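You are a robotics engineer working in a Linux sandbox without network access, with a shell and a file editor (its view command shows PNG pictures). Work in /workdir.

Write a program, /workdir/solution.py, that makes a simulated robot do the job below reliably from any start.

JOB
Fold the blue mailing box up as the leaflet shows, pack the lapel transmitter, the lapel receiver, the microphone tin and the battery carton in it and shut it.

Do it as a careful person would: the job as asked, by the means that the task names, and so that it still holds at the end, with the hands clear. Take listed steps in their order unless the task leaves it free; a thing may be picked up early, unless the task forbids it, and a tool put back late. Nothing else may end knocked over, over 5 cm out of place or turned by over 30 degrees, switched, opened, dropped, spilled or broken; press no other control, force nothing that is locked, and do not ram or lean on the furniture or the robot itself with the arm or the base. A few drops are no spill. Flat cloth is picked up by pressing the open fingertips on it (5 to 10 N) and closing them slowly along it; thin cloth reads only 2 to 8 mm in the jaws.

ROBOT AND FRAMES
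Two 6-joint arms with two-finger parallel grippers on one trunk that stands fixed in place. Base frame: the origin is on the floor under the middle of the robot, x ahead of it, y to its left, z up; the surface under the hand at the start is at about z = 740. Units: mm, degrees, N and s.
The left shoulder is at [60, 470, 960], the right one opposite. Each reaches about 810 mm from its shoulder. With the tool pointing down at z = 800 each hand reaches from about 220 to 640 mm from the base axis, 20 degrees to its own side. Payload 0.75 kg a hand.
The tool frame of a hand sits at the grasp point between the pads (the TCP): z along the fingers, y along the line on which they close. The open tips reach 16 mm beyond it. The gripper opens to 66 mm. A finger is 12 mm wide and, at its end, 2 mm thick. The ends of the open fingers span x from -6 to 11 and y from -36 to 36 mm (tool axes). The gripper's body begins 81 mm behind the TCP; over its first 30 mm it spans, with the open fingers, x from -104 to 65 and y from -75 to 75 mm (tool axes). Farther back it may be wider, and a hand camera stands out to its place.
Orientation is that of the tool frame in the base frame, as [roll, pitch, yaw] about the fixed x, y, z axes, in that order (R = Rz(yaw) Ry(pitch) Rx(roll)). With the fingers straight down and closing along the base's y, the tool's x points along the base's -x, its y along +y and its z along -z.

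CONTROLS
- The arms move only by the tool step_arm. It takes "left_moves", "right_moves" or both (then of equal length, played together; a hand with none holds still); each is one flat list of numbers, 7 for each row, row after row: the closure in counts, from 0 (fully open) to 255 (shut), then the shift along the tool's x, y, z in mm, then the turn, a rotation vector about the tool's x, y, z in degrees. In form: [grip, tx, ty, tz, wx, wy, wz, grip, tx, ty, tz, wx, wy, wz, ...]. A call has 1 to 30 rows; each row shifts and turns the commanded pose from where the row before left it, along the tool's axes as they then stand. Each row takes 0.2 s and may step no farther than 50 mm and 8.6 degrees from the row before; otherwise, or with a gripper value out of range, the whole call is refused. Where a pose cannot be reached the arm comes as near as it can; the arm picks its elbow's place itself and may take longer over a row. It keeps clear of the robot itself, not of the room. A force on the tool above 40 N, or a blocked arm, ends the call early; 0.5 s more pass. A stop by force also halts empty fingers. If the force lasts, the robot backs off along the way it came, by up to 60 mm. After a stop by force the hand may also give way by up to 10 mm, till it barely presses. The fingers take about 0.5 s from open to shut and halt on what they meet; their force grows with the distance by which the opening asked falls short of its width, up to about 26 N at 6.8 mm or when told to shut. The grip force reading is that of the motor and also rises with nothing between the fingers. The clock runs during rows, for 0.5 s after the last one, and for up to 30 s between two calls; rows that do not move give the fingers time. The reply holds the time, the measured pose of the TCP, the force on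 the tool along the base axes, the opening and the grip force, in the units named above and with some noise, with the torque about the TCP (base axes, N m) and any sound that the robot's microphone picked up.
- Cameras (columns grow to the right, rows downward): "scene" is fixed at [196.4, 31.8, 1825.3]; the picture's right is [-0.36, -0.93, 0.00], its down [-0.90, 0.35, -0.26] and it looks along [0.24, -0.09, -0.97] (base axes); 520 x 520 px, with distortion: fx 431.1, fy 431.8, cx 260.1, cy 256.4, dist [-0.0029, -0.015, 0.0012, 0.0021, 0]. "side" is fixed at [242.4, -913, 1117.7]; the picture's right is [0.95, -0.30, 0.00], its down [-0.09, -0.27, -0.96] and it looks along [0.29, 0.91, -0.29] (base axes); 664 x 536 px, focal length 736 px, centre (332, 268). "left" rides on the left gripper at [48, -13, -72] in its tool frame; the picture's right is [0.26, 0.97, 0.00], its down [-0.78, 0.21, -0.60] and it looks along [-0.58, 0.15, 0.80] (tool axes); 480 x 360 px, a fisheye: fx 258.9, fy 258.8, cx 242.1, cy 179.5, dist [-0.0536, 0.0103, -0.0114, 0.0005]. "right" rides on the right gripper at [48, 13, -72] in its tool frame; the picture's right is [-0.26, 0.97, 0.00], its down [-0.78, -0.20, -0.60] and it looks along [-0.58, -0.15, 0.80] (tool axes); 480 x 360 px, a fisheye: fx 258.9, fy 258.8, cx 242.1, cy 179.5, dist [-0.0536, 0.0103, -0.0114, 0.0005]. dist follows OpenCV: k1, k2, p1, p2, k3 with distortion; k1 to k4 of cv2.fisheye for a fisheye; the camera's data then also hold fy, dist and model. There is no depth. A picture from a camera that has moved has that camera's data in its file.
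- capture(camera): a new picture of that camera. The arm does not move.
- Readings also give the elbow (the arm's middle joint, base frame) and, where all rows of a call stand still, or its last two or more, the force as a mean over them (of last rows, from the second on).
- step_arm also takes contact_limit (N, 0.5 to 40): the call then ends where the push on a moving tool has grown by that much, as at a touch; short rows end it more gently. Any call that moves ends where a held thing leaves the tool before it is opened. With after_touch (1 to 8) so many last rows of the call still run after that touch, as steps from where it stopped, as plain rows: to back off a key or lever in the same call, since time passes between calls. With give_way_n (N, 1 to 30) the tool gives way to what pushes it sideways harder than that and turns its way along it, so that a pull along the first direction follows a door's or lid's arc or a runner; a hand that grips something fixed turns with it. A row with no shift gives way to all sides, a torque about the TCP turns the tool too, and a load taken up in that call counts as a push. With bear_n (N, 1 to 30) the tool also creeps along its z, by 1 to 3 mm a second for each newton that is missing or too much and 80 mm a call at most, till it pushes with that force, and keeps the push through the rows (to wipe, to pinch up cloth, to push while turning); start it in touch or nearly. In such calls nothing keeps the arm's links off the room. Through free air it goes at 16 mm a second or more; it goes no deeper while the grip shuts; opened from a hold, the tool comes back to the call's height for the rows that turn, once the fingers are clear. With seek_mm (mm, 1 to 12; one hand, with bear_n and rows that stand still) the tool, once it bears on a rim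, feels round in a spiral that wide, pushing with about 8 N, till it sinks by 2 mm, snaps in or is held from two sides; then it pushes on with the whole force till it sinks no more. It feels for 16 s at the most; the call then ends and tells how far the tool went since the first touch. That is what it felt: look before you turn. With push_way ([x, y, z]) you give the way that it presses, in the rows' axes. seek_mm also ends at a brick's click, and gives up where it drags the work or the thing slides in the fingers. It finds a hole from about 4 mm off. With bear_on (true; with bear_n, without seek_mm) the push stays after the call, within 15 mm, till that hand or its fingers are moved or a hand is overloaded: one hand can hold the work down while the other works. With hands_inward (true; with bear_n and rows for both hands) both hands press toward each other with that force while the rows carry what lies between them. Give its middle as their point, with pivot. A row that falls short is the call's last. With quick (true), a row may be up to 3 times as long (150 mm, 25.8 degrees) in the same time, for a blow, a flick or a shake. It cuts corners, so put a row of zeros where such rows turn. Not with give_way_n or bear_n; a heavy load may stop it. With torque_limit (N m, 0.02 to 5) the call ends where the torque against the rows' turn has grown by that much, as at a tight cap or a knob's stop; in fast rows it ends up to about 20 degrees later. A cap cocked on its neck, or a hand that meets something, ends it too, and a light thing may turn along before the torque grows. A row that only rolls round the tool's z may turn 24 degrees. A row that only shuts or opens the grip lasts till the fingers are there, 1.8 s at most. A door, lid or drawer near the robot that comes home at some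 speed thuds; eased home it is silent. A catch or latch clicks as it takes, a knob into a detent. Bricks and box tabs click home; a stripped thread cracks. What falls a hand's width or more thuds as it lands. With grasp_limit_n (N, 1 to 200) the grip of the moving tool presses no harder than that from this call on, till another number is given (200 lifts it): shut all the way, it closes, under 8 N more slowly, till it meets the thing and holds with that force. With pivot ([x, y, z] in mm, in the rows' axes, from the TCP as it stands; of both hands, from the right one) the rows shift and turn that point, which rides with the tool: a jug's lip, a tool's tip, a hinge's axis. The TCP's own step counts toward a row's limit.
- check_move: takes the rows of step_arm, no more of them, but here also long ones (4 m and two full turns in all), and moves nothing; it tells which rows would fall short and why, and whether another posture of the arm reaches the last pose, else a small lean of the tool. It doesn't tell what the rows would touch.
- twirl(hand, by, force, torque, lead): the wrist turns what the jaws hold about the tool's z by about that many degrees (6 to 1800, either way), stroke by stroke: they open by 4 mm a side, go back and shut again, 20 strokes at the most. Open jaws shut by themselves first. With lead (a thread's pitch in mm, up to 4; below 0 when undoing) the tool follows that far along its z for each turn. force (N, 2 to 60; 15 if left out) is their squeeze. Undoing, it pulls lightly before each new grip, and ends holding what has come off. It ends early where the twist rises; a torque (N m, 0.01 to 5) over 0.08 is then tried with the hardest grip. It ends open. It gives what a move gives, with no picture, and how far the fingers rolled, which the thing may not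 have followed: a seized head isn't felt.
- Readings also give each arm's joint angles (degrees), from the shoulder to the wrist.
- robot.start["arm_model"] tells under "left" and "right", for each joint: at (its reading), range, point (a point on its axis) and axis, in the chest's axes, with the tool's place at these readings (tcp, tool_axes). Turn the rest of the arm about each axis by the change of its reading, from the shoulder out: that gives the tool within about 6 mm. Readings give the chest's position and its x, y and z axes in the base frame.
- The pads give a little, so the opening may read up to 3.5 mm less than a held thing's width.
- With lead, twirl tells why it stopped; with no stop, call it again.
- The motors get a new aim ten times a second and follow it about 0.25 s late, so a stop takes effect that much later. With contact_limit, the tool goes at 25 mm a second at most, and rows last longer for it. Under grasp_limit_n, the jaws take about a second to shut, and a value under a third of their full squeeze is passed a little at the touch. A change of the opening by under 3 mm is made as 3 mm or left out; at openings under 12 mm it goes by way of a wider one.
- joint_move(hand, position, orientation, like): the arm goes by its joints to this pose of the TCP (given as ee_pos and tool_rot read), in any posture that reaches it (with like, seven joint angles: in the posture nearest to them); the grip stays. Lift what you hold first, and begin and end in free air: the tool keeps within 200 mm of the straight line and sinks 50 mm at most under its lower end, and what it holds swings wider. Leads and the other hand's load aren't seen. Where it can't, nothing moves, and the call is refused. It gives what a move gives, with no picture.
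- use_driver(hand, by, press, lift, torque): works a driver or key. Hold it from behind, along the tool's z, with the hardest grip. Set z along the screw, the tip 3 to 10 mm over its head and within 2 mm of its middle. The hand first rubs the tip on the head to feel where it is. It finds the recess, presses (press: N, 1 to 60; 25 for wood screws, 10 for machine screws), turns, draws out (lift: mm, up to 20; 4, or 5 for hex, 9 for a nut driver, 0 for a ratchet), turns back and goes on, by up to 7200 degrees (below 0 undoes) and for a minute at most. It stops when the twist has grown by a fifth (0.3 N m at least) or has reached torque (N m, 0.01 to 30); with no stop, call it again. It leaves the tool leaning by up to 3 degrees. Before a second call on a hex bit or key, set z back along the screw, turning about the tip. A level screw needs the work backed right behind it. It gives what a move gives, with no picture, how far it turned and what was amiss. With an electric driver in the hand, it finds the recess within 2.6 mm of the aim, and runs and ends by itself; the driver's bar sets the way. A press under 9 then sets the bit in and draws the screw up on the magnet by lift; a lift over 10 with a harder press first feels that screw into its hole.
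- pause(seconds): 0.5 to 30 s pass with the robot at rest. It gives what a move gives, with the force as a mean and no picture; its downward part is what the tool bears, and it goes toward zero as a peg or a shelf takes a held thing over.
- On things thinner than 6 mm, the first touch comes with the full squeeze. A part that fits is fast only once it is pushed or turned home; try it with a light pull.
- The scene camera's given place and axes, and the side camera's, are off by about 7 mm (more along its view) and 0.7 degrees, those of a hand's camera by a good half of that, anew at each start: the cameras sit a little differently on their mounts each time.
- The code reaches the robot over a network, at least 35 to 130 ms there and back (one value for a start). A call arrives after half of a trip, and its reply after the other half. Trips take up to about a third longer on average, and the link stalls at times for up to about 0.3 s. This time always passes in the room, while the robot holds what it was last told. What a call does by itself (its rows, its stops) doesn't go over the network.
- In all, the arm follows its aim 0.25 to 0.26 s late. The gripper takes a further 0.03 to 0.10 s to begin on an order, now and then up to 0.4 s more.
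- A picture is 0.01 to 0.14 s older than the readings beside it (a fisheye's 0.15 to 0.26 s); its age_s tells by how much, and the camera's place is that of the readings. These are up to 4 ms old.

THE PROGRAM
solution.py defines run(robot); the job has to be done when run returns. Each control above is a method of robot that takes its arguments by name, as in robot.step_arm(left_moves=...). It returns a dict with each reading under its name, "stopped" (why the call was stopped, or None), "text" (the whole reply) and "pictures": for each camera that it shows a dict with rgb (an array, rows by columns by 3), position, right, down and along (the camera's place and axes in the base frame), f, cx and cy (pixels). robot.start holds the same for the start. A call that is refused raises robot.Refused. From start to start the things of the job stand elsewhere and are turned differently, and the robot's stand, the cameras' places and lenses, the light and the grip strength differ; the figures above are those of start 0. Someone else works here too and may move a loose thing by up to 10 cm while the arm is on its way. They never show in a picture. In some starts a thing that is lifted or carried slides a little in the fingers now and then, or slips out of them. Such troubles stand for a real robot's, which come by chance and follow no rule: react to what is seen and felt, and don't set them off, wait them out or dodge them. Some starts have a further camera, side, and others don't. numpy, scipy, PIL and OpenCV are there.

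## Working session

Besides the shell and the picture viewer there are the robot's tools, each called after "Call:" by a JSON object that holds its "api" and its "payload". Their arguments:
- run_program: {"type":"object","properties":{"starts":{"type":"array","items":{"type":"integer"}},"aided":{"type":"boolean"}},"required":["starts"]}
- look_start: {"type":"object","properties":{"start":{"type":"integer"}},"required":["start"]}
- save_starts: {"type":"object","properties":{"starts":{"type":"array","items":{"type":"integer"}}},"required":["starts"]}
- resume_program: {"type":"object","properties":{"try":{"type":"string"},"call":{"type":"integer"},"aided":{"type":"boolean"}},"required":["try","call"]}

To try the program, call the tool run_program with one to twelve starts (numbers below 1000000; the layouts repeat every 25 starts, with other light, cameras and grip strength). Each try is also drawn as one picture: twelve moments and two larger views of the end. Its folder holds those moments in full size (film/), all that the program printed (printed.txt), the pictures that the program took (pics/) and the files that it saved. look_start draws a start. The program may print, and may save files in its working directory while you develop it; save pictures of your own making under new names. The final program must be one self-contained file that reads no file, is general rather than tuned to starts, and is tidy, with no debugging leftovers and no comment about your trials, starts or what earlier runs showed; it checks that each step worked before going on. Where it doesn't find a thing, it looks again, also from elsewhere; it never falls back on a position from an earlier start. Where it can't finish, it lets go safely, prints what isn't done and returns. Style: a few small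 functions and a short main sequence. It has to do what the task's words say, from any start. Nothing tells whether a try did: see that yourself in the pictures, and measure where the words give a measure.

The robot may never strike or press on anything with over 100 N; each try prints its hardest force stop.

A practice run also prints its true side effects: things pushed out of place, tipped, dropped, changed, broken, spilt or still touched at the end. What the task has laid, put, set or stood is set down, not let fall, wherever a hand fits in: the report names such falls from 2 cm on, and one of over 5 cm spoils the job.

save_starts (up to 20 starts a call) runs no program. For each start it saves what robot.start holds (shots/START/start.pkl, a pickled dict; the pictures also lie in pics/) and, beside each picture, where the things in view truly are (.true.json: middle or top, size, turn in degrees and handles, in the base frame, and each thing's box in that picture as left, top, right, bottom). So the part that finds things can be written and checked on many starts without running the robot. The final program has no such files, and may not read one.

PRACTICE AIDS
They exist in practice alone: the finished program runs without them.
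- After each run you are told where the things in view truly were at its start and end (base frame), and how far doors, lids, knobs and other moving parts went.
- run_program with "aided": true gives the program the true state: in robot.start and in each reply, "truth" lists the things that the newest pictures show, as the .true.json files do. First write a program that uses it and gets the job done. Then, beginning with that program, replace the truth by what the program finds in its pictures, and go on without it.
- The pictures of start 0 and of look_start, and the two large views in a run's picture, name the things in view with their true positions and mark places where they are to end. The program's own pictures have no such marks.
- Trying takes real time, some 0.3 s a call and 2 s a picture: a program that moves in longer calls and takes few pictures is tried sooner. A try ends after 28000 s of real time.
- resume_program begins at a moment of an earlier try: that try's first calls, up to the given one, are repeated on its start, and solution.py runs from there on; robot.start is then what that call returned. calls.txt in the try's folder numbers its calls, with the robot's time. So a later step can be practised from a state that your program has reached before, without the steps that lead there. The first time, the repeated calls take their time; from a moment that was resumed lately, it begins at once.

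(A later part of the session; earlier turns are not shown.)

```bash
cd /workdir; cat dev/p6_shut.py dev/p7_main.py; cat dev/x_util.py dev/e1.py dev/mk.sh dev/lg2.sh
```

```text
# ---------------------------------------------------------------- shutting

def press_rim(arms, box):
    axes = tool_axes(90, 48)
    tip, hand = fingertip(axes), box.front_hand
    arms.holder = hand
    arms.travel({hand: box.mark((0, -79, 80), axes, tip, width=40)})
    arms.move({hand: [box.mark((0, -79, 59), axes, tip), box.mark((0, -79, 56), axes, tip, -4 * UP)]}, step=6, rest=1)
    arms.move({hand: box.mark((0, -79, 56), axes, tip, (0, 2, -18))}, rest=2)


def raise_lid(arms, box):
    """Swings the lid off the table by a wing, so that a finger can get behind it."""
    def on_wing(back, width, off=0.0):
        T, axes = panel_frames({'back': back})['lid'], tool_axes(-90, 50)
        return box.mark(apply(T, (-96, 210, 27) - off * axes[:, 2]), T[:3, :3] @ axes, TIPS, width=width)
    hand = box.lid_hand
    arms.travel({hand: on_wing(0, 34, 50)})
    arms.move({hand: [on_wing(0, 34), on_wing(0, 0)]}, step=10, rest=3)
    arms.move({hand: [on_wing(a, 0) for a in range(4, 69, 4)]}, step=10)
    arms.wait(5)
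    arms.move({hand: [on_wing(a, 0) for a in (58, 48, 38, 28)] + [on_wing(28, 34)] * 2 + [on_wing(28, 34, 50)]}, step=12)
    box.folds['back'] = 12


def swing_lid(arms, box):
    """Pushes the lid up and over till its wings are in the box, with the other hand on the rim."""
    hand, holder = box.lid_hand, box.front_hand
    if find_lid(arms, box) == 0:
        bring_between_hands(arms, box, slack=3)
    press_rim(arms, box)
    if box.folds['back'] == 0:
        raise_lid(arms, box)
    still_there(arms, box)
    arms.travel({hand: behind_lid(box, 4, 200)}, clear=TABLE + 170)
    for angle in (3, 15, 30, 45, 60, 75, 90, 100, 110, 120, 133, 146):
        arms.move({hand: behind_lid(box, angle, np.interp(angle, (55, 90), (137, 103)), min(1.5, angle / 60))}, step=10)
        if np.linalg.norm(arms.lag(hand)) > 18 or arms.lag(holder)[2] < -8:
            raise Trouble('the lid does not swing over')
    here = arms.here(holder)
    arms.move({holder: [here.shifted((0, 0, 0)), here.shifted(box.pose()[:3, :3] @ (0, -45, 15))]}, step=12)
    box.folds.update(back=88, lid=58, flap=58)
    still_there(arms, box)


def shoehorn(box, angle, flap, force=0.0, off=0.0):
    """The shut fingers, with the back of one all but upright against the flap's free edge."""
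    _, y, z = apply(panel_frames({'back': 90, 'lid': angle - 90, 'flap': flap})['flap'], (0, 332, 0))
    return box.mark((0, y - off, max(z - 15, 64)), tool_axes(90, 58, 90), TIPS, (0, force, 0), 0)


def tuck_flap(arms, box):
    """One hand bends the flap in behind the front wall while the other presses the lid down near its hinge."""
    hand, other = box.lid_hand, box.front_hand
    arms.travel({other: shoehorn(box, 156, 55, off=25)}, clear=TABLE + 70)
    arms.move({hand: [behind_lid(box, 146, 75, 1.5), behind_lid(box, 156, 75, 2)]}, step=6, rest=1)
    arms.move({other: [shoehorn(box, 156, flap, (flap - 55) / 13) for flap in (55, 65, 78, 92, 102, 112)]}, step=5, rest=2)
    for angle, flap in ((160, 111), (163, 109), (166, 107)):
        arms.move({hand: behind_lid(box, angle, 75, 4), other: shoehorn(box, angle, flap, 4)}, step=5, rest=1)
    for _ in range(3):
        if arms.lag(hand)[2] > 4:
            arms.insist(other, 9)
            arms.insist(hand, 10)
    if arms.lag(hand)[2] > 6:
        raise Trouble('the flap does not go in behind the front wall')
    arms.move({other: arms.here(other).shifted(box.pose()[:3, :3] @ (0, -35, 12))}, step=6)
    arms.move({hand: [behind_lid(box, a, 75, force) for a, force in ((172, 3), (176, 5), (179, 7))]}, step=5, rest=2)
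    let_go(arms, hand, 20)
    park(arms, other)


def press_lid(arms, box):
    """Presses the lid home near its front, and keeps it there while the creases settle."""
    hand, home = box.lid_hand, behind_lid(box, 180, 125)
    arms.travel({hand: home.shifted(25 * UP)}, clear=TABLE + 95)
    arms.move({hand: [home.shifted(8 * UP), behind_lid(box, 180, 125, 9)]}, step=8)
    arms.wait(10)
    if arms.lag(hand)[2] > 5:
        raise Trouble('the lid does not go down')
    let_go(arms, hand)


def lid_state(arms, box):
    """Open if the colours of the contents show; else ajar or shut, by the box's outline."""
    park(arms)
    arms.wait(4)
    view = TopView(look(arms), box.place, (330, 330), 2.0)
    if sum(view.colour[name].sum() for name in ('red', 'yellow', 'green')) > 50:
        return 'open'
    locate(arms, box, [dict(zip(('back', 'lid', 'flap'), angles)) for angles in ((90, 90, 90), (86, 74, 58), (84, 66, 20))])
    return 'shut' if box.folds['lid'] == 90 else 'ajar'


def shut(arms, box):
    state = lid_state(arms, box)
    if state == 'open':
        swing_lid(arms, box)
    if state == 'ajar':
        arms.travel({box.lid_hand: behind_lid(box, 140, 90)}, clear=TABLE + 170)
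    if state != 'shut':
        tuck_flap(arms, box)
    press_lid(arms, box)
    if lid_state(arms, box) != 'shut':
        raise Trouble('the lid has sprung open')


# ---------------------------------------------------------------- the job

def attempt(arms, step, *arguments):
    """Runs a step, and after any trouble gets the hands clear and tries it again."""
    for tries_left in range(5, -1, -1):
        try:
            return step(arms, *arguments)
        except (Trouble, arms.robot.Refused) as trouble:
            retreat(arms)
            if not tries_left:
                raise Trouble(trouble)


def survey_work_place(arms, box):
    bring(arms, box, 390, -80)
    survey(arms, box)


def plan(box, items):
    """The steps of the job: what each is for, the function that does it, and its arguments."""
    return ([('survey the blank', survey, box)] +
            [('make room for folding', clear_away, box, item, items) for item in items] +
            [('survey the work place', survey_work_place, box)] +
            [('raise the sides', raise_side, box, s) for s in (1, -1)] +
            [('turn the ears in', turn_ears, box, e) for e in (-1, 1)] +
            [('roll the front wall in and lock its tabs', roll_front, box), ('fold the back wall up', raise_back, box)] +
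            [("fold the lid's wings", raise_wing, box, s) for s in (1, -1)] +
            [("fold the lid's flap", raise_flap, box), ('set the box ready for packing', bring_between_hands, box)] +
            [('pack the ' + item.name, pack, box, item, items) for item in items] +
            [('shut the lid', shut, box)])


def run(robot):
    arms, steps = Arms(robot), [('the whole job',)]
    try:
        steps = plan(attempt(arms, find_blank), microphone_set())
        while steps:
            attempt(arms, *steps[0][1:])
            steps.pop(0)
    except Trouble as trouble:
        print('Stopped: %s. Not done: %s.' % (trouble, ', '.join(dict.fromkeys(step[0] for step in steps))))


# ================================================================ DEV ONLY
import pickle, os, time, functools, json, traceback
FLOG=open("forces.txt","a")
np.set_printoptions(precision=1,suppress=True,linewidth=200)
SHORT={'left':'L','right':'R','front':'F','back':'B','wall':'w','lid wing':'wing','inner':'in','lid flap':'flap',' ':''}
LOG=open('log.txt','a'); TRUTH={}; BASE=[0]; STATE={}; VERBOSE=[1]
def truth(r): return {t['name'].replace('blue mailing box','box').replace('box ',''):t for t in r.get('truth',[])}
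def short(k):
    for a,b in SHORT.items(): k=k.replace(a,b)
    return k
def angles(t=None):
    t=TRUTH if t is None else t; b=t.get('box',{})
    return '%s %s%s '%(b.get('centre',[0])[:2],b.get('yaw'),' tilt %s'%b['tilt'] if b.get('tilt') else '')+' '.join('%s=%d'%(short(k),round(v['now'])) for k,v in sorted(t.items()) if 'now' in v and abs(v['now'])>1.5)
def log(*a): print(*[round(float(v),2) if isinstance(v,(float,np.floating)) else v for v in a],file=LOG,flush=True)
def ncall(A): return BASE[0]+A.robot._n-1
class Spy:
    def __init__(s,r): s.__dict__['r']=r
    def __getattr__(s,k): return getattr(s.r,k)
    def capture(s,**kw):
        r=s.r.capture(**kw); t=truth(r)
        if kw['camera']=='scene': TRUTH.clear()
        TRUTH.update(t); return r
    def step_arm(s,**kw):
        r=s.r.step_arm(**kw)
        fn=[f.name for f in traceback.extract_stack()[:-1] if f.name not in('send','play','move','_wmove','travel','g','logged','attempt','run','<module>','resume')][-3:]
        print(json.dumps([BASE[0]+s.r._n-1,fn,[h+'_moves' in kw for h in HANDS]]+[[np.round(r[h+'_contact_force'],1).tolist(),np.round(STATE['A'].arm[h].push,1).tolist() if 'A' in STATE else 0,r[h+'_joint angles'],r[h+'_width'],np.round((STATE['A'].arm[h].pose(r)-STATE['A'].arm[h].meant)[:3,3],1).tolist() if 'A' in STATE else 0] for h in HANDS]),file=FLOG,flush=True)
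        odd={k:v for k,v in r.items() if k not in STD and not k.startswith(('left_','right_')) and 'joints allow' not in k}
        if odd or r['stopped']: log('!! call',BASE[0]+s.r._n-1,str(odd)[:110],str(r['stopped'])[:80])
        return r
STD=('stops so far','stopped','text','clock','chest position','chest axes','truth','pictures')
def true_place():
    t=TRUTH; b=t['box']; ys=[]
    for k,v in t.items():
        if k in('front wall','back wall') and 'axis' in v:
            a=np.degrees(np.arctan2(v['axis'][1],v['axis'][0])); ys.append(b['yaw']+(a-b['yaw']+90)%180-90)
    return np.r_[b['centre'][:2],wrap(2*np.mean(ys+[b['yaw']]))/2]
def hook(name,after=None,before=None):
    f=globals()[name]
    @functools.wraps(f)
    def g(*a,**k):
        if before: before(*a,**k)
        r=f(*a,**k)
        if after: after(r,*a,**k)
        return r
    globals()[name]=g
def snap(A,tag):
    A.robot.capture(camera='scene'); log('#',ncall(A),tag,angles())
def _fit(r,pic,box):
    if VERBOSE[0]: log('  fit',pic['name'],box.place,'err',box.place-true_place() if 'box' in TRUTH else '',' '.join('%s=%d'%(k,v) for k,v in r.items() if 'ear' not in k) if VERBOSE[0]>1 else '','|',angles() if VERBOSE[0]>1 else '')
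hook('fit_box',_fit)
hook('calibrate',lambda r,A,box,s:log('  calib',A.arm['left'].errors,A.arm['right'].errors,'place err',box.place-true_place() if 'box' in TRUTH else ''))
hook('still_covered',lambda r,pic,box,p:log('  covered',p,r) if r>0.05 else 0)
def _spot(r,pic,it,*a):
    t=TRUTH.get(it.name)
    if VERBOSE[0] or not r or STATE['score']<0.75 or (t and np.abs(it.place[:2]-t['centre'][:2]).max()>9): log('  spot',pic['name'],it.name.split()[1],'%.2f'%STATE['score'],it.place if r else 'NOT FOUND','err' if t and r else '',np.r_[it.place[:2]-t['centre'][:2],0 if it.round else wrap(2*(it.place[2]-t['yaw']-90))/2] if t and r else '')
hook('spot_item',_spot); hook('match_item',lambda r,*a:STATE.update(score=r[0]))
hook('check_held',before=lambda A,h,it:log('  held',A.width(h),A.last[h+'_grip_force']) if VERBOSE[0] else 0)
hook('drag',before=lambda A,box,goal:log('  drag',box.place,'->',goal) if VERBOSE[0] else STATE.update(drags=STATE.get('drags',0)+1))
def save(A,name,*rest):
    d={k:v for k,v in A.__dict__.items() if k not in('robot','last','surveys')}
    d['arm']={h:a.__dict__ for h,a in A.arm.items()}
    pickle.dump((d,STATE['box'].__dict__,[i.place for i in STATE['items']],ncall(A)),open('%s.pkl'%name,'wb'))
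def restore(robot,path):
    A=Arms.__new__(Arms); d,b,pl,BASE[0]=pickle.load(open('/workdir/runs/'+path+'.pkl','rb')); A.__dict__.update(d); A.robot,A.last,A.surveys=Spy(robot),robot.start,[]
    for h in HANDS: a=Arm.__new__(Arm); a.__dict__.update(d['arm'][h]); a.__dict__.setdefault('adrift',False); A.arm[h]=a
    if 'left_ee_pos' not in A.last: A.last=robot.pause(seconds=0.5)
    box=Box.__new__(Box); box.__dict__.update(b); items=microphone_set()
    for i,p in zip(items,pl): i.place=p
    STATE.update(box=box,items=items,A=A); A.__dict__.setdefault("holder",None); A.__dict__.setdefault("camera_errors",dict({h:A.arm[h].errors.copy() for h in HANDS},scene=d.get("scene_errors"))); return A,box,items
hook('plan',before=lambda box,items:STATE.update(box=box,items=items))
_attempt=attempt
def attempt(arms,step,*a):
    STATE['A']=arms
    if not isinstance(arms.robot,Spy): arms.robot=Spy(arms.robot)
    def logged(arms,*a):
        n=ncall(arms); t0=time.time()
        if 'box' in STATE: save(arms,'c%d'%n)
        log('>',n,step.__name__,*[getattr(x,'name',x) for x in a if not isinstance(x,(Box,list))])
        try: r=step(arms,*a)
        except Exception as e: log('TROUBLE',ncall(arms),repr(e)[:150],angles()); raise
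        log('< ok %ds d%d%s'%(time.time()-t0,STATE.pop('drags',0),STATE.pop('lifts','')),angles()); return r
    return _attempt(arms,logged,*a)
def resume(robot,path,first,last=99):
    A,box,items=restore(robot,path)
    try:
        for st in plan(box,items)[first:last]: attempt(A,*st[1:])
    except Trouble as e: log('GAVE UP',e)
    return A,box,items
WATCH={}
_move=Arms.move
def _wmove(s,paths,*a,**k):
    _move(s,paths,*a,**k)
    fn=[f.name for f in traceback.extract_stack()[:-1]][-1]
    if fn in WATCH:
        for c in WATCH[fn]: s.robot.capture(camera=c)
        log('#',ncall(s),fn,'w',[s.width(h) for h in paths],angles())
Arms.move=_wmove
def lidstate(A,box,tag):
    A.robot.capture(camera='scene'); t=TRUTH; g=lambda k:round(t[k]['now']) if k in t else -999
    B=inverse(box.pose()); out=[]
    for h in (box.lid_hand,box.front_hand):
        out+=['|',apply(B,apply(A.pose(h),(3.5,0,15))).round(),'e',(B[:3,:3]@(A.pose(h)-A.arm[h].meant)[:3,3]).round()]
    log(ncall(A),tag,'B/L/F',g('back wall'),g('lid'),g('lid flap'),'w',g('left lid wing'),g('right lid wing'),t['box']['centre'][:2],t['box'].get('tilt',''),'lidz',t.get('lid',{}).get('centre',[0,0,0])[2],*out)
def lidwatch(box,names,cams=()):
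    def m(s,paths,*a,**k):
        _move(s,paths,*a,**k); fn=traceback.extract_stack()[-2].name
        if fn in names:
            for c in cams: s.robot.capture(camera=c)
            lidstate(s,box,fn[:5])
    Arms.move=m
VERBOSE[0]=0
def _placed(r,A,item,goal,*a,**k):
    t=TRUTH.get(item.name); b=TRUTH.get('box'); box=STATE['box']
    if t and b and 'floor' in k: log('  placed off',np.round((np.array(t['centre'][:2])-b['centre'][:2])-(goal[:2]-box.place[:2])))
hook('carry',_placed)
hook('carry',before=lambda A,item,goal,*a,**k:0 if 'floor' in k else log('  to',goal[:2].astype(int)))
hook('nudge',before=lambda A,box,item,shift:log('  NUDGE',item.place,shift[:2]))
#!/bin/bash
cd /workdir; cat dev/p[0-9]*.py dev/x_util.py "$@" > solution.py; python3 -m py_compile solution.py
#!/bin/bash
# only the unusual
for r in "$@"; do echo -n "== $r: "; /workdir/dev/lg.sh $r | sed -e 's/spot [a-z]* [a-z]* \(0\.[7-9][0-9]\|1\.00\) \[[^]]*\] err \[[^]]*\]; //g; s/spot \([a-z]*\) \([a-z]*\) \(0\.[5-6][0-9]\) \[[^]]*\] err \[[^]]*\]; /~\1 \2 \3; /g; s/  *[LR]\(wing\|side\)=8[0-9]//g; s/  *flap=6[0-9]//g;  s/[0-9]* \(find_blank\|survey\|clr [a-z]*\|survey_work_place\|turn_ears -\?1\|raise_back\|bring_between_hands\);\? ok\( d[0-9]\)\? *; //g; s/[0-9]* pack [a-z]*; off \(\[[^]]*\]\); ok[^;]*;/\1/g; s/[0-9]* tuck B.L.F \([0-9 ]*\) w[^;]*;/t \1;/g; s/ d[0-9]//g; s/raise_//g; s/!! call //g; s/Trouble(.//g; s/\. / /g; s/\.]/]/g; s/spot [a-z]* [a-z]* -\?0.[0-2][0-9] NOT FOUND; /nf /g; s/[0-9]* \(side -\?1\|wing -\?1\|flap\) ok \(L[0-9]*\) *;/\2/g; s/[0-9]* roll_front; [0-9]* click; ok[^;]*;/rf/' | sed -e "s/[0-9]* clr [a-z]*; to \(\[[^]]*\]\); ok;/\1/g; s/[0-9]* pack [a-z]*; \(nf \)*off \(\[[^]]*\]\); ok[^;]*;/\2/g; s/{.stopped in row 1 (\(left\|right\) hand).: .//g" | sed -e "s/~scene [a-z]*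 0\.[0-9]*; //g; s/spot scene [a-z]* 0\.[0-9]* NOT FOUND; //g; s/nf //g; s/[0-9]* clr [a-z]*; \(to \[[^]]*\]; \)\?ok;/c/g; s/[0-9]* pack [a-z]*; off \(\[[^]]*\]\); ok[^;]*;/\1/g" | cut -c1-1500; done
```

```bash
cd /workdir; cat dev/p[0-9]*.py > solution.py; python3 -m py_compile solution.py && echo ok; python3 -m pyflakes solution.py 2>/dev/null | head; grep -n -i "truth\|open(\|pickle\|print(" solution.py; wc solution.py; cp solution.py dev/final_v1.py
```

```text
ok
1649:        print('Stopped: %s. Not done: %s.' % (trouble, ', '.join(dict.fromkeys(step[0] for step in steps))))
 1649 10095 75799 solution.py
```

Call:
{"api": "run_program", "payload": {"starts": [155,156,157,158,159,160,161,162,163,164,165,166]}}

```text
start 155: the program ran to its end; ended at 1243 s after 595 calls; force stops 0; side effects: none; picture: runs/124_start155/film.png
truly, at the start (base frame, mm): blue mailing box middle [451.0, -54.0, 741.0], turned 17.0 degrees; lapel transmitter middle [473.0, -329.0, 750.0], turned -14.0 degrees; blue mailing box inside top [451.0, -52.0, 743.0], turned 17.0 degrees; lapel receiver middle [628.0, -361.0, 750.0], turned -119.0 degrees; microphone tin middle [562.0, 298.0, 749.0], turned 133.0 degrees; battery carton middle [512.0, 439.0, 748.0], turned -14.0 degrees; blue mailing box left lid wing middle [277.0, 118.0, 741.0], turned to 0.0 degrees (shut 90.0, open 0.0); blue mailing box lid middle [390.0, 149.0, 741.0], turned to 0.0 degrees (shut 90.0, open 0.0); blue mailing box back wall middle [420.0, 50.0, 741.0], turned to -0.0 degrees (shut 90.0, open 0.0); blue mailing box left back ear middle [297.0, 13.0, 741.0], turned to 0.0 degrees (shut 90.0, open 0.0); blue mailing box lid flap middle [362.0, 243.0, 741.0], turned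 to 0.0 degrees (shut 90.0, open 0.0); blue mailing box left front ear middle [359.0, -193.0, 741.0], turned to -0.0 degrees (shut 90.0, open 0.0); blue mailing box left side middle [328.0, -90.0, 741.0], turned to 0.0 degrees (shut 90.0, open 0.0); blue mailing box right lid wing middle [502.0, 186.0, 741.0], turned to 0.0 degrees (shut 90.0, open 0.0); blue mailing box right back ear middle [543.0, 86.0, 741.0], turned to 0.0 degrees (shut 90.0, open 0.0); blue mailing box front wall middle [482.0, -157.0, 741.0], turned to -0.0 degrees (shut 90.0, open 0.0)
truly, at the end (base frame, mm): blue mailing box middle [401.0, -19.0, 741.0], turned 1.0 degrees; lapel transmitter middle [447.0, -42.0, 753.0], turned -88.0 degrees; blue mailing box inside top [401.0, -17.0, 743.0], turned 1.0 degrees; lapel receiver middle [360.0, -47.0, 753.0], turned -88.0 degrees; microphone tin middle [439.0, 12.0, 752.0], turned 107.0 degrees; battery carton middle [354.0, 8.0, 751.0], turned -90.0 degrees; blue mailing box left front ear middle [330.0, -98.0, 768.0], turned to 89.6 degrees (shut 90.0, open 0.0); blue mailing box wall top middle [402.0, -97.0, 795.0], turned to 89.3 degrees (shut 90.0, open 0.0); blue mailing box front wall middle [402.0, -101.0, 768.0], turned to 89.5 degrees (shut 90.0, open 0.0); blue mailing box inner wall middle [402.0, -94.0, 769.0], turned to 89.9 degrees (shut 90.0, open 0.0); blue mailing box lid flap middle [402.0, -89.0, 767.0], turned to 85.6 degrees (shut 90.0, open 0.0)
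truly, parts that move: blue mailing box left lid wing turns from 90 (shut) to 0 (open) degrees: 0 at the start, 0 to 150.7 on the way, 88.7 at the end; blue mailing box lid turns from 90 (shut) to 0 (open) degrees: 0 at the start, -1.5 to 94.3 on the way, 94.2 at the end; blue mailing box back wall turns from 90 (shut) to 0 (open) degrees: -0 at the start, -0.1 to 90.5 on the way, 88.5 at the end; blue mailing box left back ear turns from 90 (shut) to 0 (open) degrees: 0 at the start, -58.8 to 153.9 on the way, 89.5 at the end; blue mailing box lid flap turns from 90 (shut) to 0 (open) degrees: 0 at the start, 0 to 124.8 on the way, 85.6 at the end; blue mailing box left front ear turns from 90 (shut) to 0 (open) degrees: -0 at the start, -58.8 to 152 on the way, 89.6 at the end; blue mailing box left side turns from 90 (shut) to 0 (open) degrees: 0 at the start, 0 to 154.9 on the way, 89.8 at the end; blue mailing box right lid wing turns from 90 (shut) to 0 (open) degrees: 0 at the start, 0 to 156.2 on the way, 88.1 at the end

start 156: the program ran to its end; ended at 1243 s after 596 calls; force stops 2, the hardest at 40 N; side effects: none; picture: runs/124_start156/film.png
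truly, at the start (base frame, mm): blue mailing box middle [403.0, -41.0, 741.0], turned 12.0 degrees; lapel transmitter middle [248.0, -291.0, 750.0], turned -82.0 degrees; blue mailing box inside top [403.0, -40.0, 743.0], turned 12.0 degrees; lapel receiver middle [442.0, -377.0, 750.0], turned -112.0 degrees; microphone tin middle [329.0, 447.0, 749.0], turned 140.0 degrees; battery carton middle [499.0, 367.0, 748.0], turned 66.0 degrees; blue mailing box left front ear middle [300.0, -173.0, 741.0], turned to -0.0 degrees (shut 90.0, open 0.0); blue mailing box left side middle [278.0, -68.0, 741.0], turned to 0.0 degrees (shut 90.0, open 0.0); blue mailing box front wall middle [425.0, -147.0, 741.0], turned to -0.0 degrees (shut 90.0, open 0.0); blue mailing box wall top middle [431.0, -177.0, 741.0], turned to -0.0 degrees (shut 90.0, open 0.0); blue mailing box inner wall middle [437.0, -205.0, 741.0], turned to -0.0 degrees (shut 90.0, open 0.0); blue mailing box lid middle [360.0, 165.0, 741.0], turned to 0.0 degrees (shut 90.0, open 0.0); blue mailing box left lid wing middle [245.0, 145.0, 741.0], turned to 0.0 degrees (shut 90.0, open 0.0); blue mailing box left back ear middle [256.0, 38.0, 741.0], turned to 0.0 degrees (shut 90.0, open 0.0); blue mailing box back wall middle [381.0, 65.0, 741.0], turned to -0.0 degrees (shut 90.0, open 0.0); blue mailing box lid flap middle [340.0, 262.0, 741.0], turned to 0.0 degrees (shut 90.0, open 0.0)
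truly, at the end (base frame, mm): blue mailing box middle [407.0, -11.0, 741.0], turned 2.0 degrees; lapel transmitter middle [451.0, -29.0, 753.0], turned -88.0 degrees; blue mailing box inside top [407.0, -9.0, 743.0], turned 2.0 degrees; lapel receiver middle [368.0, -34.0, 753.0], turned -88.0 degrees; microphone tin middle [445.0, 29.0, 752.0], turned 63.0 degrees; battery carton middle [362.0, 19.0, 751.0], turned 90.0 degrees; blue mailing box left front ear middle [338.0, -91.0, 768.0], turned to 89.6 degrees (shut 90.0, open 0.0); blue mailing box wall top middle [410.0, -89.0, 794.0], turned to 91.3 degrees (shut 90.0, open 0.0); blue mailing box front wall middle [410.0, -92.0, 768.0], turned to 89.5 degrees (shut 90.0, open 0.0); blue mailing box left back ear middle [333.0, 66.0, 768.0], turned to 89.5 degrees (shut 90.0, open 0.0); blue mailing box inner wall middle [410.0, -85.0, 768.0], turned to 87.9 degrees (shut 90.0, open 0.0); blue mailing box lid flap middle [410.0, -81.0, 767.0], turned to 85.4 degrees (shut 90.0, open 0.0)
truly, parts that move: blue mailing box left front ear turns from 90 (shut) to 0 (open) degrees: -0 at the start, -60.1 to 151.2 on the way, 89.6 at the end; blue mailing box left side turns from 90 (shut) to 0 (open) degrees: 0 at the start, 0 to 155.1 on the way, 89.8 at the end; blue mailing box front wall turns from 90 (shut) to 0 (open) degrees: -0 at the start, -0 to 90.5 on the way, 89.5 at the end; blue mailing box wall top turns from 90 (shut) to 0 (open) degrees: -0 at the start, -0 to 97 on the way, 91.3 at the end; blue mailing box inner wall turns from 90 (shut) to 0 (open) degrees: -0 at the start, -0 to 110.6 on the way, 87.9 at the end; blue mailing box lid turns from 90 (shut) to 0 (open) degrees: 0 at the start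, -0.8 to 94.5 on the way, 94.3 at the end; blue mailing box left lid wing turns from 90 (shut) to 0 (open) degrees: 0 at the start, 0 to 148.6 on the way, 88.1 at the end; blue mailing box left back ear turns from 90 (shut) to 0 (open) degrees: 0 at the start, -60 to 152.8 on the way, 89.5 at the end

start 157: the program ran to its end; ended at 1290 s after 616 calls; force stops 0; side effects: none; picture: runs/124_start157/film.png
truly, at the start (base frame, mm): blue mailing box middle [424.0, 38.0, 741.0], turned -9.0 degrees; lapel transmitter middle [374.0, -306.0, 750.0], turned 45.0 degrees; blue mailing box inside top [425.0, 40.0, 743.0], turned -9.0 degrees; lapel receiver middle [544.0, -331.0, 750.0], turned -29.0 degrees; microphone tin middle [694.0, 319.0, 749.0], turned -38.0 degrees; battery carton middle [475.0, 491.0, 748.0], turned -116.0 degrees; blue mailing box left back ear middle [314.0, 164.0, 741.0], turned to 0.0 degrees (shut 90.0, open 0.0); blue mailing box left lid wing middle [341.0, 268.0, 741.0], turned to 0.0 degrees (shut 90.0, open 0.0); blue mailing box back wall middle [441.0, 145.0, 741.0], turned to -0.0 degrees (shut 90.0, open 0.0); blue mailing box lid middle [457.0, 247.0, 741.0], turned to 0.0 degrees (shut 90.0, open 0.0); blue mailing box left side middle [298.0, 58.0, 741.0], turned to 0.0 degrees (shut 90.0, open 0.0); blue mailing box lid flap middle [472.0, 344.0, 741.0], turned to 0.0 degrees (shut 90.0, open 0.0); blue mailing box right lid wing middle [574.0, 232.0, 741.0], turned to 0.0 degrees (shut 90.0, open 0.0); blue mailing box right back ear middle [567.0, 124.0, 741.0], turned to 0.0 degrees (shut 90.0, open 0.0); blue mailing box left front ear middle [281.0, -48.0, 741.0], turned to -0.0 degrees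 (shut 90.0, open 0.0); blue mailing box inner wall middle [398.0, -128.0, 741.0], turned to -0.0 degrees (shut 90.0, open 0.0)
truly, at the end (base frame, mm): blue mailing box middle [404.0, -12.0, 741.0], turned 2.0 degrees; lapel transmitter middle [442.0, -34.0, 753.0], turned 92.0 degrees; blue mailing box inside top [404.0, -10.0, 743.0], turned 2.0 degrees; lapel receiver middle [364.0, -38.0, 753.0], turned -87.0 degrees; microphone tin middle [439.0, 25.0, 752.0], turned -107.0 degrees; battery carton middle [358.0, 18.0, 751.0], turned -87.0 degrees; blue mailing box left front ear middle [335.0, -93.0, 768.0], turned to 89.6 degrees (shut 90.0, open 0.0); blue mailing box wall top middle [407.0, -90.0, 795.0], turned to 89.1 degrees (shut 90.0, open 0.0); blue mailing box front wall middle [407.0, -93.0, 768.0], turned to 89.5 degrees (shut 90.0, open 0.0); blue mailing box inner wall middle [407.0, -86.0, 769.0], turned to 90.1 degrees (shut 90.0, open 0.0); blue mailing box left back ear middle [328.0, 64.0, 768.0], turned to 89.5 degrees (shut 90.0, open 0.0)
truly, parts that move: blue mailing box left back ear turns from 90 (shut) to 0 (open) degrees: 0 at the start, -55.9 to 153.4 on the way, 89.5 at the end; blue mailing box left lid wing turns from 90 (shut) to 0 (open) degrees: 0 at the start, 0 to 148.8 on the way, 88.1 at the end; blue mailing box back wall turns from 90 (shut) to 0 (open) degrees: -0 at the start, -0.1 to 90.5 on the way, 88.1 at the end; blue mailing box lid turns from 90 (shut) to 0 (open) degrees: 0 at the start, -1.1 to 94.4 on the way, 94.2 at the end; blue mailing box left side turns from 90 (shut) to 0 (open) degrees: 0 at the start, 0 to 154.3 on the way, 89.7 at the end; blue mailing box lid flap turns from 90 (shut)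 to 0 (open) degrees: 0 at the start, 0 to 118.3 on the way, 85.5 at the end; blue mailing box right lid wing turns from 90 (shut) to 0 (open) degrees: 0 at the start, 0 to 160.2 on the way, 88.3 at the end; blue mailing box right back ear turns from 90 (shut) to 0 (open) degrees: 0 at the start, -69.5 to 148 on the way, 83.3 at the end

start 158: the program ran to its end; ended at 1159 s after 560 calls; force stops 0; side effects: none; picture: runs/124_start158/film.png
truly, at the start (base frame, mm): blue mailing box middle [375.0, 64.0, 741.0], turned -34.0 degrees; lapel transmitter middle [445.0, -357.0, 750.0], turned 172.0 degrees; blue mailing box inside top [376.0, 66.0, 743.0], turned -34.0 degrees; lapel receiver middle [345.0, -229.0, 750.0], turned 41.0 degrees; microphone tin middle [387.0, 585.0, 749.0], turned 156.0 degrees; battery carton middle [337.0, 468.0, 748.0], turned 150.0 degrees; blue mailing box front wall middle [315.0, -25.0, 741.0], turned to -0.0 degrees (shut 90.0, open 0.0); blue mailing box wall top middle [298.0, -50.0, 741.0], turned to -0.0 degrees (shut 90.0, open 0.0); blue mailing box inner wall middle [282.0, -75.0, 741.0], turned to -0.0 degrees (shut 90.0, open 0.0); blue mailing box right front ear middle [421.0, -96.0, 741.0], turned to -0.0 degrees (shut 90.0, open 0.0); blue mailing box right side middle [481.0, -7.0, 741.0], turned to 0.0 degrees (shut 90.0, open 0.0); blue mailing box left front ear middle [209.0, 47.0, 741.0], turned to -0.0 degrees (shut 90.0, open 0.0); blue mailing box left side middle [269.0, 136.0, 741.0], turned to 0.0 degrees (shut 90.0, open 0.0); blue mailing box left lid wing middle [398.0, 308.0, 741.0], turned to 0.0 degrees (shut 90.0, open 0.0); blue mailing box back wall middle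 [436.0, 154.0, 741.0], turned to -0.0 degrees (shut 90.0, open 0.0); blue mailing box right back ear middle [541.0, 82.0, 741.0], turned to 0.0 degrees (shut 90.0, open 0.0)
truly, at the end (base frame, mm): blue mailing box middle [407.0, -16.0, 741.0], turned 2.0 degrees; lapel transmitter middle [441.0, -39.0, 753.0], turned 89.0 degrees; blue mailing box inside top [407.0, -14.0, 743.0], turned 2.0 degrees; lapel receiver middle [358.0, -42.0, 753.0], turned 91.0 degrees; microphone tin middle [444.0, 19.0, 752.0], turned 48.0 degrees; battery carton middle [362.0, 13.0, 751.0], turned 92.0 degrees; blue mailing box left front ear middle [336.0, -96.0, 768.0], turned to 89.6 degrees (shut 90.0, open 0.0); blue mailing box wall top middle [409.0, -95.0, 795.0], turned to 90.2 degrees (shut 90.0, open 0.0); blue mailing box front wall middle [409.0, -98.0, 768.0], turned to 89.5 degrees (shut 90.0, open 0.0); blue mailing box left back ear middle [332.0, 60.0, 768.0], turned to 89.5 degrees (shut 90.0, open 0.0); blue mailing box inner wall middle [409.0, -91.0, 768.0], turned to 89.0 degrees (shut 90.0, open 0.0)
truly, parts that move: blue mailing box front wall turns from 90 (shut) to 0 (open) degrees: -0 at the start, -0 to 90.5 on the way, 89.5 at the end; blue mailing box wall top turns from 90 (shut) to 0 (open) degrees: -0 at the start, -0 to 97.6 on the way, 90.2 at the end; blue mailing box inner wall turns from 90 (shut) to 0 (open) degrees: -0 at the start, -0 to 100.1 on the way, 89 at the end; blue mailing box right front ear turns from 90 (shut) to 0 (open) degrees: -0 at the start, -65.5 to 149.9 on the way, 89.6 at the end; blue mailing box right side turns from 90 (shut) to 0 (open) degrees: 0 at the start, 0 to 158.2 on the way, 90 at the end; blue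 mailing box left front ear turns from 90 (shut) to 0 (open) degrees: -0 at the start, -50.4 to 151.4 on the way, 89.6 at the end; blue mailing box left side turns from 90 (shut) to 0 (open) degrees: 0 at the start, 0 to 152.4 on the way, 89.7 at the end; blue mailing box left lid wing turns from 90 (shut) to 0 (open) degrees: 0 at the start, 0 to 147.7 on the way, 88.1 at the end

start 159: the program ran to its end; ended at 1197 s after 578 calls; force stops 0; side effects: none; picture: runs/124_start159/film.png
truly, at the start (base frame, mm): blue mailing box middle [362.0, 77.0, 741.0], turned -12.0 degrees; lapel transmitter middle [373.0, -286.0, 750.0], turned 49.0 degrees; blue mailing box inside top [362.0, 79.0, 743.0], turned -12.0 degrees; lapel receiver middle [541.0, -254.0, 750.0], turned 1.0 degrees; microphone tin middle [664.0, 331.0, 749.0], turned -170.0 degrees; battery carton middle [316.0, 447.0, 748.0], turned -45.0 degrees; blue mailing box wall top middle [333.0, -58.0, 741.0], turned to -0.0 degrees (shut 90.0, open 0.0); blue mailing box inner wall middle [327.0, -86.0, 741.0], turned to -0.0 degrees (shut 90.0, open 0.0); blue mailing box front wall middle [339.0, -29.0, 741.0], turned to -0.0 degrees (shut 90.0, open 0.0); blue mailing box left front ear middle [214.0, -1.0, 741.0], turned to -0.0 degrees (shut 90.0, open 0.0); blue mailing box back wall middle [385.0, 183.0, 741.0], turned to -0.0 degrees (shut 90.0, open 0.0); blue mailing box lid middle [406.0, 284.0, 741.0], turned to 0.0 degrees (shut 90.0, open 0.0); blue mailing box left back ear middle [259.0, 209.0, 741.0], turned to 0.0 degrees (shut 90.0, open 0.0); blue mailing box left lid wing middle [292.0, 312.0, 741.0], turned to 0.0 degrees (shut 90.0, open 0.0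); blue mailing box left side middle [237.0, 104.0, 741.0], turned to 0.0 degrees (shut 90.0, open 0.0); blue mailing box lid flap middle [427.0, 380.0, 741.0], turned to 0.0 degrees (shut 90.0, open 0.0)
truly, at the end (base frame, mm): blue mailing box middle [406.0, -13.0, 741.0], turned 1.0 degrees; lapel transmitter middle [441.0, -35.0, 753.0], turned 90.0 degrees; blue mailing box inside top [406.0, -12.0, 743.0], turned 1.0 degrees; lapel receiver middle [365.0, -35.0, 753.0], turned -93.0 degrees; microphone tin middle [444.0, 24.0, 752.0], turned 155.0 degrees; battery carton middle [361.0, 20.0, 751.0], turned -89.0 degrees; blue mailing box left front ear middle [334.0, -92.0, 768.0], turned to 89.6 degrees (shut 90.0, open 0.0); blue mailing box wall top middle [407.0, -92.0, 794.0], turned to 90.6 degrees (shut 90.0, open 0.0); blue mailing box front wall middle [407.0, -95.0, 768.0], turned to 89.5 degrees (shut 90.0, open 0.0); blue mailing box left back ear middle [333.0, 64.0, 768.0], turned to 89.5 degrees (shut 90.0, open 0.0); blue mailing box inner wall middle [407.0, -88.0, 768.0], turned to 88.6 degrees (shut 90.0, open 0.0)
truly, parts that move: blue mailing box wall top turns from 90 (shut) to 0 (open) degrees: -0 at the start, -0 to 97.5 on the way, 90.6 at the end; blue mailing box inner wall turns from 90 (shut) to 0 (open) degrees: -0 at the start, -0 to 107 on the way, 88.6 at the end; blue mailing box front wall turns from 90 (shut) to 0 (open) degrees: -0 at the start, -0 to 90.5 on the way, 89.5 at the end; blue mailing box left front ear turns from 90 (shut) to 0 (open) degrees: -0 at the start, -55.4 to 150.2 on the way, 89.6 at the end; blue mailing box back wall turns from 90 (shut) to 0 (open) degrees: -0 at the start, -0.1 to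 90.5 on the way, 88.1 at the end; blue mailing box lid turns from 90 (shut) to 0 (open) degrees: 0 at the start, -0.8 to 94.4 on the way, 94.4 at the end; blue mailing box left back ear turns from 90 (shut) to 0 (open) degrees: 0 at the start, -55.3 to 153.4 on the way, 89.5 at the end; blue mailing box left lid wing turns from 90 (shut) to 0 (open) degrees: 0 at the start, 0 to 145.9 on the way, 88.1 at the end

start 160: the program ran to its end; ended at 1211 s after 579 calls; force stops 1, the hardest at 40 N; side effects: none; picture: runs/124_start160/film.png
truly, at the start (base frame, mm): blue mailing box middle [388.0, -31.0, 741.0], turned 1.0 degrees; lapel transmitter middle [514.0, -312.0, 750.0], turned -90.0 degrees; blue mailing box inside top [388.0, -30.0, 743.0], turned 1.0 degrees; lapel receiver middle [383.0, -343.0, 750.0], turned -22.0 degrees; microphone tin middle [565.0, 422.0, 749.0], turned -160.0 degrees; battery carton middle [548.0, 304.0, 748.0], turned 34.0 degrees; blue mailing box lid middle [385.0, 180.0, 741.0], turned to 0.0 degrees (shut 90.0, open 0.0); blue mailing box lid flap middle [384.0, 278.0, 741.0], turned to 0.0 degrees (shut 90.0, open 0.0); blue mailing box left lid wing middle [268.0, 182.0, 741.0], turned to 0.0 degrees (shut 90.0, open 0.0); blue mailing box front wall middle [389.0, -140.0, 741.0], turned to -0.0 degrees (shut 90.0, open 0.0); blue mailing box back wall middle [387.0, 77.0, 741.0], turned to -0.0 degrees (shut 90.0, open 0.0); blue mailing box wall top middle [390.0, -170.0, 741.0], turned to -0.0 degrees (shut 90.0, open 0.0); blue mailing box left front ear middle [261.0, -141.0, 741.0], turned to -0.0 degrees (shut 90.0, open 0.0); blue mailing box inner wall middle [390.0, -199.0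, 741.0], turned to -0.0 degrees (shut 90.0, open 0.0); blue mailing box right lid wing middle [503.0, 185.0, 741.0], turned to 0.0 degrees (shut 90.0, open 0.0); blue mailing box left side middle [260.0, -33.0, 741.0], turned to 0.0 degrees (shut 90.0, open 0.0)
truly, at the end (base frame, mm): blue mailing box middle [400.0, -17.0, 741.0], turned 2.0 degrees; lapel transmitter middle [446.0, -38.0, 753.0], turned -88.0 degrees; blue mailing box inside top [400.0, -15.0, 743.0], turned 2.0 degrees; lapel receiver middle [361.0, -44.0, 753.0], turned -88.0 degrees; microphone tin middle [438.0, 21.0, 752.0], turned 123.0 degrees; battery carton middle [356.0, 12.0, 751.0], turned 91.0 degrees; blue mailing box left front ear middle [331.0, -97.0, 768.0], turned to 89.6 degrees (shut 90.0, open 0.0); blue mailing box wall top middle [403.0, -95.0, 795.0], turned to 89.3 degrees (shut 90.0, open 0.0); blue mailing box front wall middle [403.0, -99.0, 768.0], turned to 89.5 degrees (shut 90.0, open 0.0); blue mailing box inner wall middle [403.0, -91.0, 769.0], turned to 90.0 degrees (shut 90.0, open 0.0); blue mailing box lid flap middle [403.0, -87.0, 767.0], turned to 85.5 degrees (shut 90.0, open 0.0); blue mailing box left back ear middle [326.0, 59.0, 768.0], turned to 89.5 degrees (shut 90.0, open 0.0)
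truly, parts that move: blue mailing box lid turns from 90 (shut) to 0 (open) degrees: 0 at the start, -1.2 to 94.5 on the way, 94.3 at the end; blue mailing box lid flap turns from 90 (shut) to 0 (open) degrees: 0 at the start, 0 to 123.3 on the way, 85.5 at the end; blue mailing box left lid wing turns from 90 (shut) to 0 (open) degrees: 0 at the start, 0 to 149.7 on the way, 89.1 at the end; blue mailing box front wall turns from 90 (shut) to 0 (open) degrees: -0 at the start, -0 to 90.5 on the way, 89.5 at the end; blue mailing box back wall turns from 90 (shut) to 0 (open) degrees: -0 at the start, -0.5 to 90.5 on the way, 87.7 at the end; blue mailing box wall top turns from 90 (shut) to 0 (open) degrees: -0 at the start, -0 to 97.6 on the way, 89.3 at the end; blue mailing box left front ear turns from 90 (shut) to 0 (open) degrees: -0 at the start, -48.5 to 149.2 on the way, 89.6 at the end; blue mailing box inner wall turns from 90 (shut) to 0 (open) degrees: -0 at the start, -0 to 109.9 on the way, 90 at the end

start 161: the program ran to its end; ended at 1223 s after 582 calls; force stops 0; side effects: none; picture: runs/124_start161/film.png
truly, at the start (base frame, mm): blue mailing box middle [439.0, 167.0, 741.0], turned -174.0 degrees; lapel transmitter middle [425.0, -308.0, 750.0], turned 4.0 degrees; blue mailing box inside top [440.0, 166.0, 743.0], turned -174.0 degrees; lapel receiver middle [280.0, -326.0, 750.0], turned 88.0 degrees; microphone tin middle [252.0, 352.0, 749.0], turned -31.0 degrees; battery carton middle [395.0, 462.0, 748.0], turned 70.0 degrees; blue mailing box front wall middle [428.0, 275.0, 741.0], turned to -0.0 degrees (shut 90.0, open 0.0); blue mailing box wall top middle [424.0, 305.0, 741.0], turned to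 -0.0 degrees (shut 90.0, open 0.0); blue mailing box inner wall middle [421.0, 334.0, 741.0], turned to -0.0 degrees (shut 90.0, open 0.0); blue mailing box left front ear middle [555.0, 288.0, 741.0], turned to -0.0 degrees (shut 90.0, open 0.0); blue mailing box right front ear middle [300.0, 260.0, 741.0], turned to -0.0 degrees (shut 90.0, open 0.0); blue mailing box right lid wing middle [346.0, -59.0, 741.0], turned to 0.0 degrees (shut 90.0, open 0.0); blue mailing box right back ear middle [324.0, 47.0, 741.0], turned to 0.0 degrees (shut 90.0, open 0.0); blue mailing box left side middle [567.0, 181.0, 741.0], turned to 0.0 degrees (shut 90.0, open 0.0); blue mailing box right side middle [312.0, 153.0, 741.0], turned to 0.0 degrees (shut 90.0, open 0.0); blue mailing box lid middle [462.0, -43.0, 741.0], turned to 0.0 degrees (shut 90.0, open 0.0)
truly, at the end (base frame, mm): blue mailing box middle [406.0, -9.0, 741.0], turned 180.0 degrees; lapel transmitter middle [450.0, -34.0, 753.0], turned -90.0 degrees; blue mailing box inside top [406.0, -11.0, 743.0], turned 180.0 degrees; lapel receiver middle [357.0, -35.0, 753.0], turned 90.0 degrees; microphone tin middle [444.0, 28.0, 752.0], turned -85.0 degrees; battery carton middle [360.0, 21.0, 751.0], turned 87.0 degrees; blue mailing box right back ear middle [333.0, -87.0, 768.0], turned to 89.5 degrees (shut 90.0, open 0.0); blue mailing box back wall middle [405.0, -92.0, 768.0], turned to 88.2 degrees (shut 90.0, open 0.0); blue mailing box right front ear middle [334.0, 70.0, 768.0], turned to 89.6 degrees (shut 90.0, open 0.0)
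truly, parts that move: blue mailing box front wall turns from 90 (shut) to 0 (open) degrees: -0 at the start, -0 to 90.5 on the way, 89.5 at the end; blue mailing box wall top turns from 90 (shut) to 0 (open) degrees: -0 at the start, -0 to 97.8 on the way, 90.5 at the end; blue mailing box inner wall turns from 90 (shut) to 0 (open) degrees: -0 at the start, -0 to 102.3 on the way, 88.7 at the end; blue mailing box left front ear turns from 90 (shut) to 0 (open) degrees: -0 at the start, -67.7 to 149.8 on the way, 89.6 at the end; blue mailing box right front ear turns from 90 (shut) to 0 (open) degrees: -0 at the start, -56.8 to 151.5 on the way, 89.6 at the end; blue mailing box right lid wing turns from 90 (shut) to 0 (open) degrees: 0 at the start, 0 to 148.7 on the way, 88.1 at the end; blue mailing box right back ear turns from 90 (shut) to 0 (open) degrees: 0 at the start, -56.8 to 153 on the way, 89.5 at the end; blue mailing box left side turns from 90 (shut) to 0 (open) degrees: 0 at the start, 0 to 158.3 on the way, 89.3 at the end

start 162: the program ran to its end; ended at 1152 s after 554 calls; force stops 1, the hardest at 40 N; side effects: none; picture: runs/124_start162/film.png
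truly, at the start (base frame, mm): blue mailing box middle [438.0, -47.0, 741.0], turned -15.0 degrees; lapel transmitter middle [385.0, -338.0, 750.0], turned -3.0 degrees; blue mailing box inside top [438.0, -45.0, 743.0], turned -15.0 degrees; lapel receiver middle [473.0, -421.0, 750.0], turned -102.0 degrees; microphone tin middle [313.0, 323.0, 749.0], turned -106.0 degrees; battery carton middle [470.0, 432.0, 748.0], turned -41.0 degrees; blue mailing box inner wall middle [395.0, -209.0, 741.0], turned to -0.0 degrees (shut 90.0, open 0.0); blue mailing box wall top middle [402.0, -180.0, 741.0], turned to -0.0 degrees (shut 90.0, open 0.0); blue mailing box left lid wing middle [379.0, 191.0, 741.0], turned to 0.0 degrees (shut 90.0, open 0.0); blue mailing box front wall middle [410.0, -152.0, 741.0], turned to -0.0 degrees (shut 90.0, open 0.0); blue mailing box left front ear middle [286.0, -118.0, 741.0], turned to -0.0 degrees (shut 90.0, open 0.0); blue mailing box left back ear middle [342.0, 90.0, 741.0], turned to 0.0 degrees (shut 90.0, open 0.0); blue mailing box lid middle [492.0, 157.0, 741.0], turned to 0.0 degrees (shut 90.0, open 0.0); blue mailing box back wall middle [466.0, 58.0, 741.0], turned to -0.0 degrees (shut 90.0, open 0.0); blue mailing box lid flap middle [517.0, 252.0, 741.0], turned to 0.0 degrees (shut 90.0, open 0.0); blue mailing box right front ear middle [534.0, -184.0, 741.0], turned to -0.0 degrees (shut 90.0, open 0.0)
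truly, at the end (base frame, mm): blue mailing box middle [414.0, -18.0, 741.0], turned 1.0 degrees; lapel transmitter middle [458.0, -41.0, 753.0], turned -90.0 degrees; blue mailing box inside top [414.0, -16.0, 743.0], turned 1.0 degrees; lapel receiver middle [370.0, -42.0, 753.0], turned -89.0 degrees; microphone tin middle [449.0, 19.0, 752.0], turned -164.0 degrees; battery carton middle [368.0, 12.0, 751.0], turned -91.0 degrees; blue mailing box left front ear middle [343.0, -97.0, 768.0], turned to 89.6 degrees (shut 90.0, open 0.0); blue mailing box wall top middle [415.0, -96.0, 795.0], turned to 90.3 degrees (shut 90.0, open 0.0); blue mailing box front wall middle [415.0, -100.0, 768.0], turned to 89.5 degrees (shut 90.0, open 0.0); blue mailing box inner wall middle [415.0, -92.0, 768.0], turned to 88.9 degrees (shut 90.0, open 0.0); blue mailing box left back ear middle [340.0, 60.0, 768.0], turned to 89.5 degrees (shut 90.0, open 0.0); blue mailing box lid flap middle [415.0, -88.0, 767.0], turned to 85.5 degrees (shut 90.0, open 0.0)
truly, parts that move: blue mailing box inner wall turns from 90 (shut) to 0 (open) degrees: -0 at the start, -0 to 110.5 on the way, 88.9 at the end; blue mailing box wall top turns from 90 (shut) to 0 (open) degrees: -0 at the start, -0 to 97.4 on the way, 90.3 at the end; blue mailing box left lid wing turns from 90 (shut) to 0 (open) degrees: 0 at the start, 0 to 148.3 on the way, 88.1 at the end; blue mailing box front wall turns from 90 (shut) to 0 (open) degrees: -0 at the start, -0 to 90.5 on the way, 89.5 at the end; blue mailing box left front ear turns from 90 (shut) to 0 (open) degrees: -0 at the start, -44.3 to 153.6 on the way, 89.6 at the end; blue mailing box left back ear turns from 90 (shut) to 0 (open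) degrees: 0 at the start, -44.3 to 152.6 on the way, 89.5 at the end; blue mailing box lid turns from 90 (shut) to 0 (open) degrees: 0 at the start, -0.8 to 94.3 on the way, 94.2 at the end; blue mailing box back wall turns from 90 (shut) to 0 (open) degrees: -0 at the start, -0.1 to 90.5 on the way, 88.1 at the end

start 163: the program ran to its end; ended at 1263 s after 613 calls; force stops 1, the hardest at 40 N; side effects: none; picture: runs/124_start163/film.png
truly, at the start (base frame, mm): blue mailing box middle [452.0, 107.0, 741.0], turned 154.0 degrees; lapel transmitter middle [563.0, -224.0, 750.0], turned 60.0 degrees; blue mailing box inside top [451.0, 105.0, 743.0], turned 154.0 degrees; lapel receiver middle [399.0, -309.0, 750.0], turned 69.0 degrees; microphone tin middle [367.0, 455.0, 749.0], turned -19.0 degrees; battery carton middle [581.0, 460.0, 748.0], turned 91.0 degrees; blue mailing box right side middle [336.0, 163.0, 741.0], turned to 0.0 degrees (shut 90.0, open 0.0); blue mailing box right front ear middle [383.0, 259.0, 741.0], turned to -0.0 degrees (shut 90.0, open 0.0); blue mailing box right lid wing middle [253.0, -36.0, 741.0], turned to 0.0 degrees (shut 90.0, open 0.0); blue mailing box front wall middle [498.0, 205.0, 741.0], turned to -0.0 degrees (shut 90.0, open 0.0); blue mailing box lid middle [360.0, -83.0, 741.0], turned to 0.0 degrees (shut 90.0, open 0.0); blue mailing box wall top middle [511.0, 232.0, 741.0], turned to -0.0 degrees (shut 90.0, open 0.0); blue mailing box right back ear middle [290.0, 66.0, 741.0], turned to 0.0 degrees (shut 90.0, open 0.0); blue mailing box lid flap middle [317.0, -172.0, 741.0], turned to 0.0 degrees (shut 90.0, open 0.0); blue mailing box inner wall middle [524.0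, 258.0, 741.0], turned to -0.0 degrees (shut 90.0, open 0.0); blue mailing box back wall middle [405.0, 9.0, 741.0], turned to -0.0 degrees (shut 90.0, open 0.0)
truly, at the end (base frame, mm): blue mailing box middle [408.0, -7.0, 741.0], turned 180.0 degrees; lapel transmitter middle [444.0, -31.0, 753.0], turned 90.0 degrees; blue mailing box inside top [408.0, -9.0, 743.0], turned 180.0 degrees; lapel receiver middle [360.0, -32.0, 753.0], turned 91.0 degrees; microphone tin middle [451.0, 30.0, 752.0], turned -107.0 degrees; battery carton middle [364.0, 24.0, 751.0], turned 89.0 degrees; blue mailing box right back ear middle [336.0, -85.0, 768.0], turned to 89.5 degrees (shut 90.0, open 0.0); blue mailing box right front ear middle [336.0, 72.0, 768.0], turned to 89.6 degrees (shut 90.0, open 0.0); blue mailing box back wall middle [408.0, -90.0, 768.0], turned to 87.7 degrees (shut 90.0, open 0.0); blue mailing box wall top middle [409.0, 71.0, 795.0], turned to 89.6 degrees (shut 90.0, open 0.0)
truly, parts that move: blue mailing box right side turns from 90 (shut) to 0 (open) degrees: 0 at the start, 0 to 153.8 on the way, 89.7 at the end; blue mailing box right front ear turns from 90 (shut) to 0 (open) degrees: -0 at the start, -55.5 to 149.8 on the way, 89.6 at the end; blue mailing box right lid wing turns from 90 (shut) to 0 (open) degrees: 0 at the start, 0 to 149.4 on the way, 88.9 at the end; blue mailing box front wall turns from 90 (shut) to 0 (open) degrees: -0 at the start, -0 to 90.5 on the way, 89.5 at the end; blue mailing box lid turns from 90 (shut) to 0 (open) degrees: 0 at the start, -0.7 to 94.3 on the way, 94.3 at the end; blue mailing box wall top turns from 90 (shut) to 0 (open) degrees: -0 at the start, -0 to 97.7 on the way, 89.6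 at the end; blue mailing box right back ear turns from 90 (shut) to 0 (open) degrees: 0 at the start, -55.5 to 152.7 on the way, 89.5 at the end; blue mailing box lid flap turns from 90 (shut) to 0 (open) degrees: 0 at the start, 0 to 122.1 on the way, 85.5 at the end

start 164: the program ran to its end; ended at 1252 s after 592 calls; force stops 1, the hardest at 40 N; side effects: none; picture: runs/124_start164/film.png
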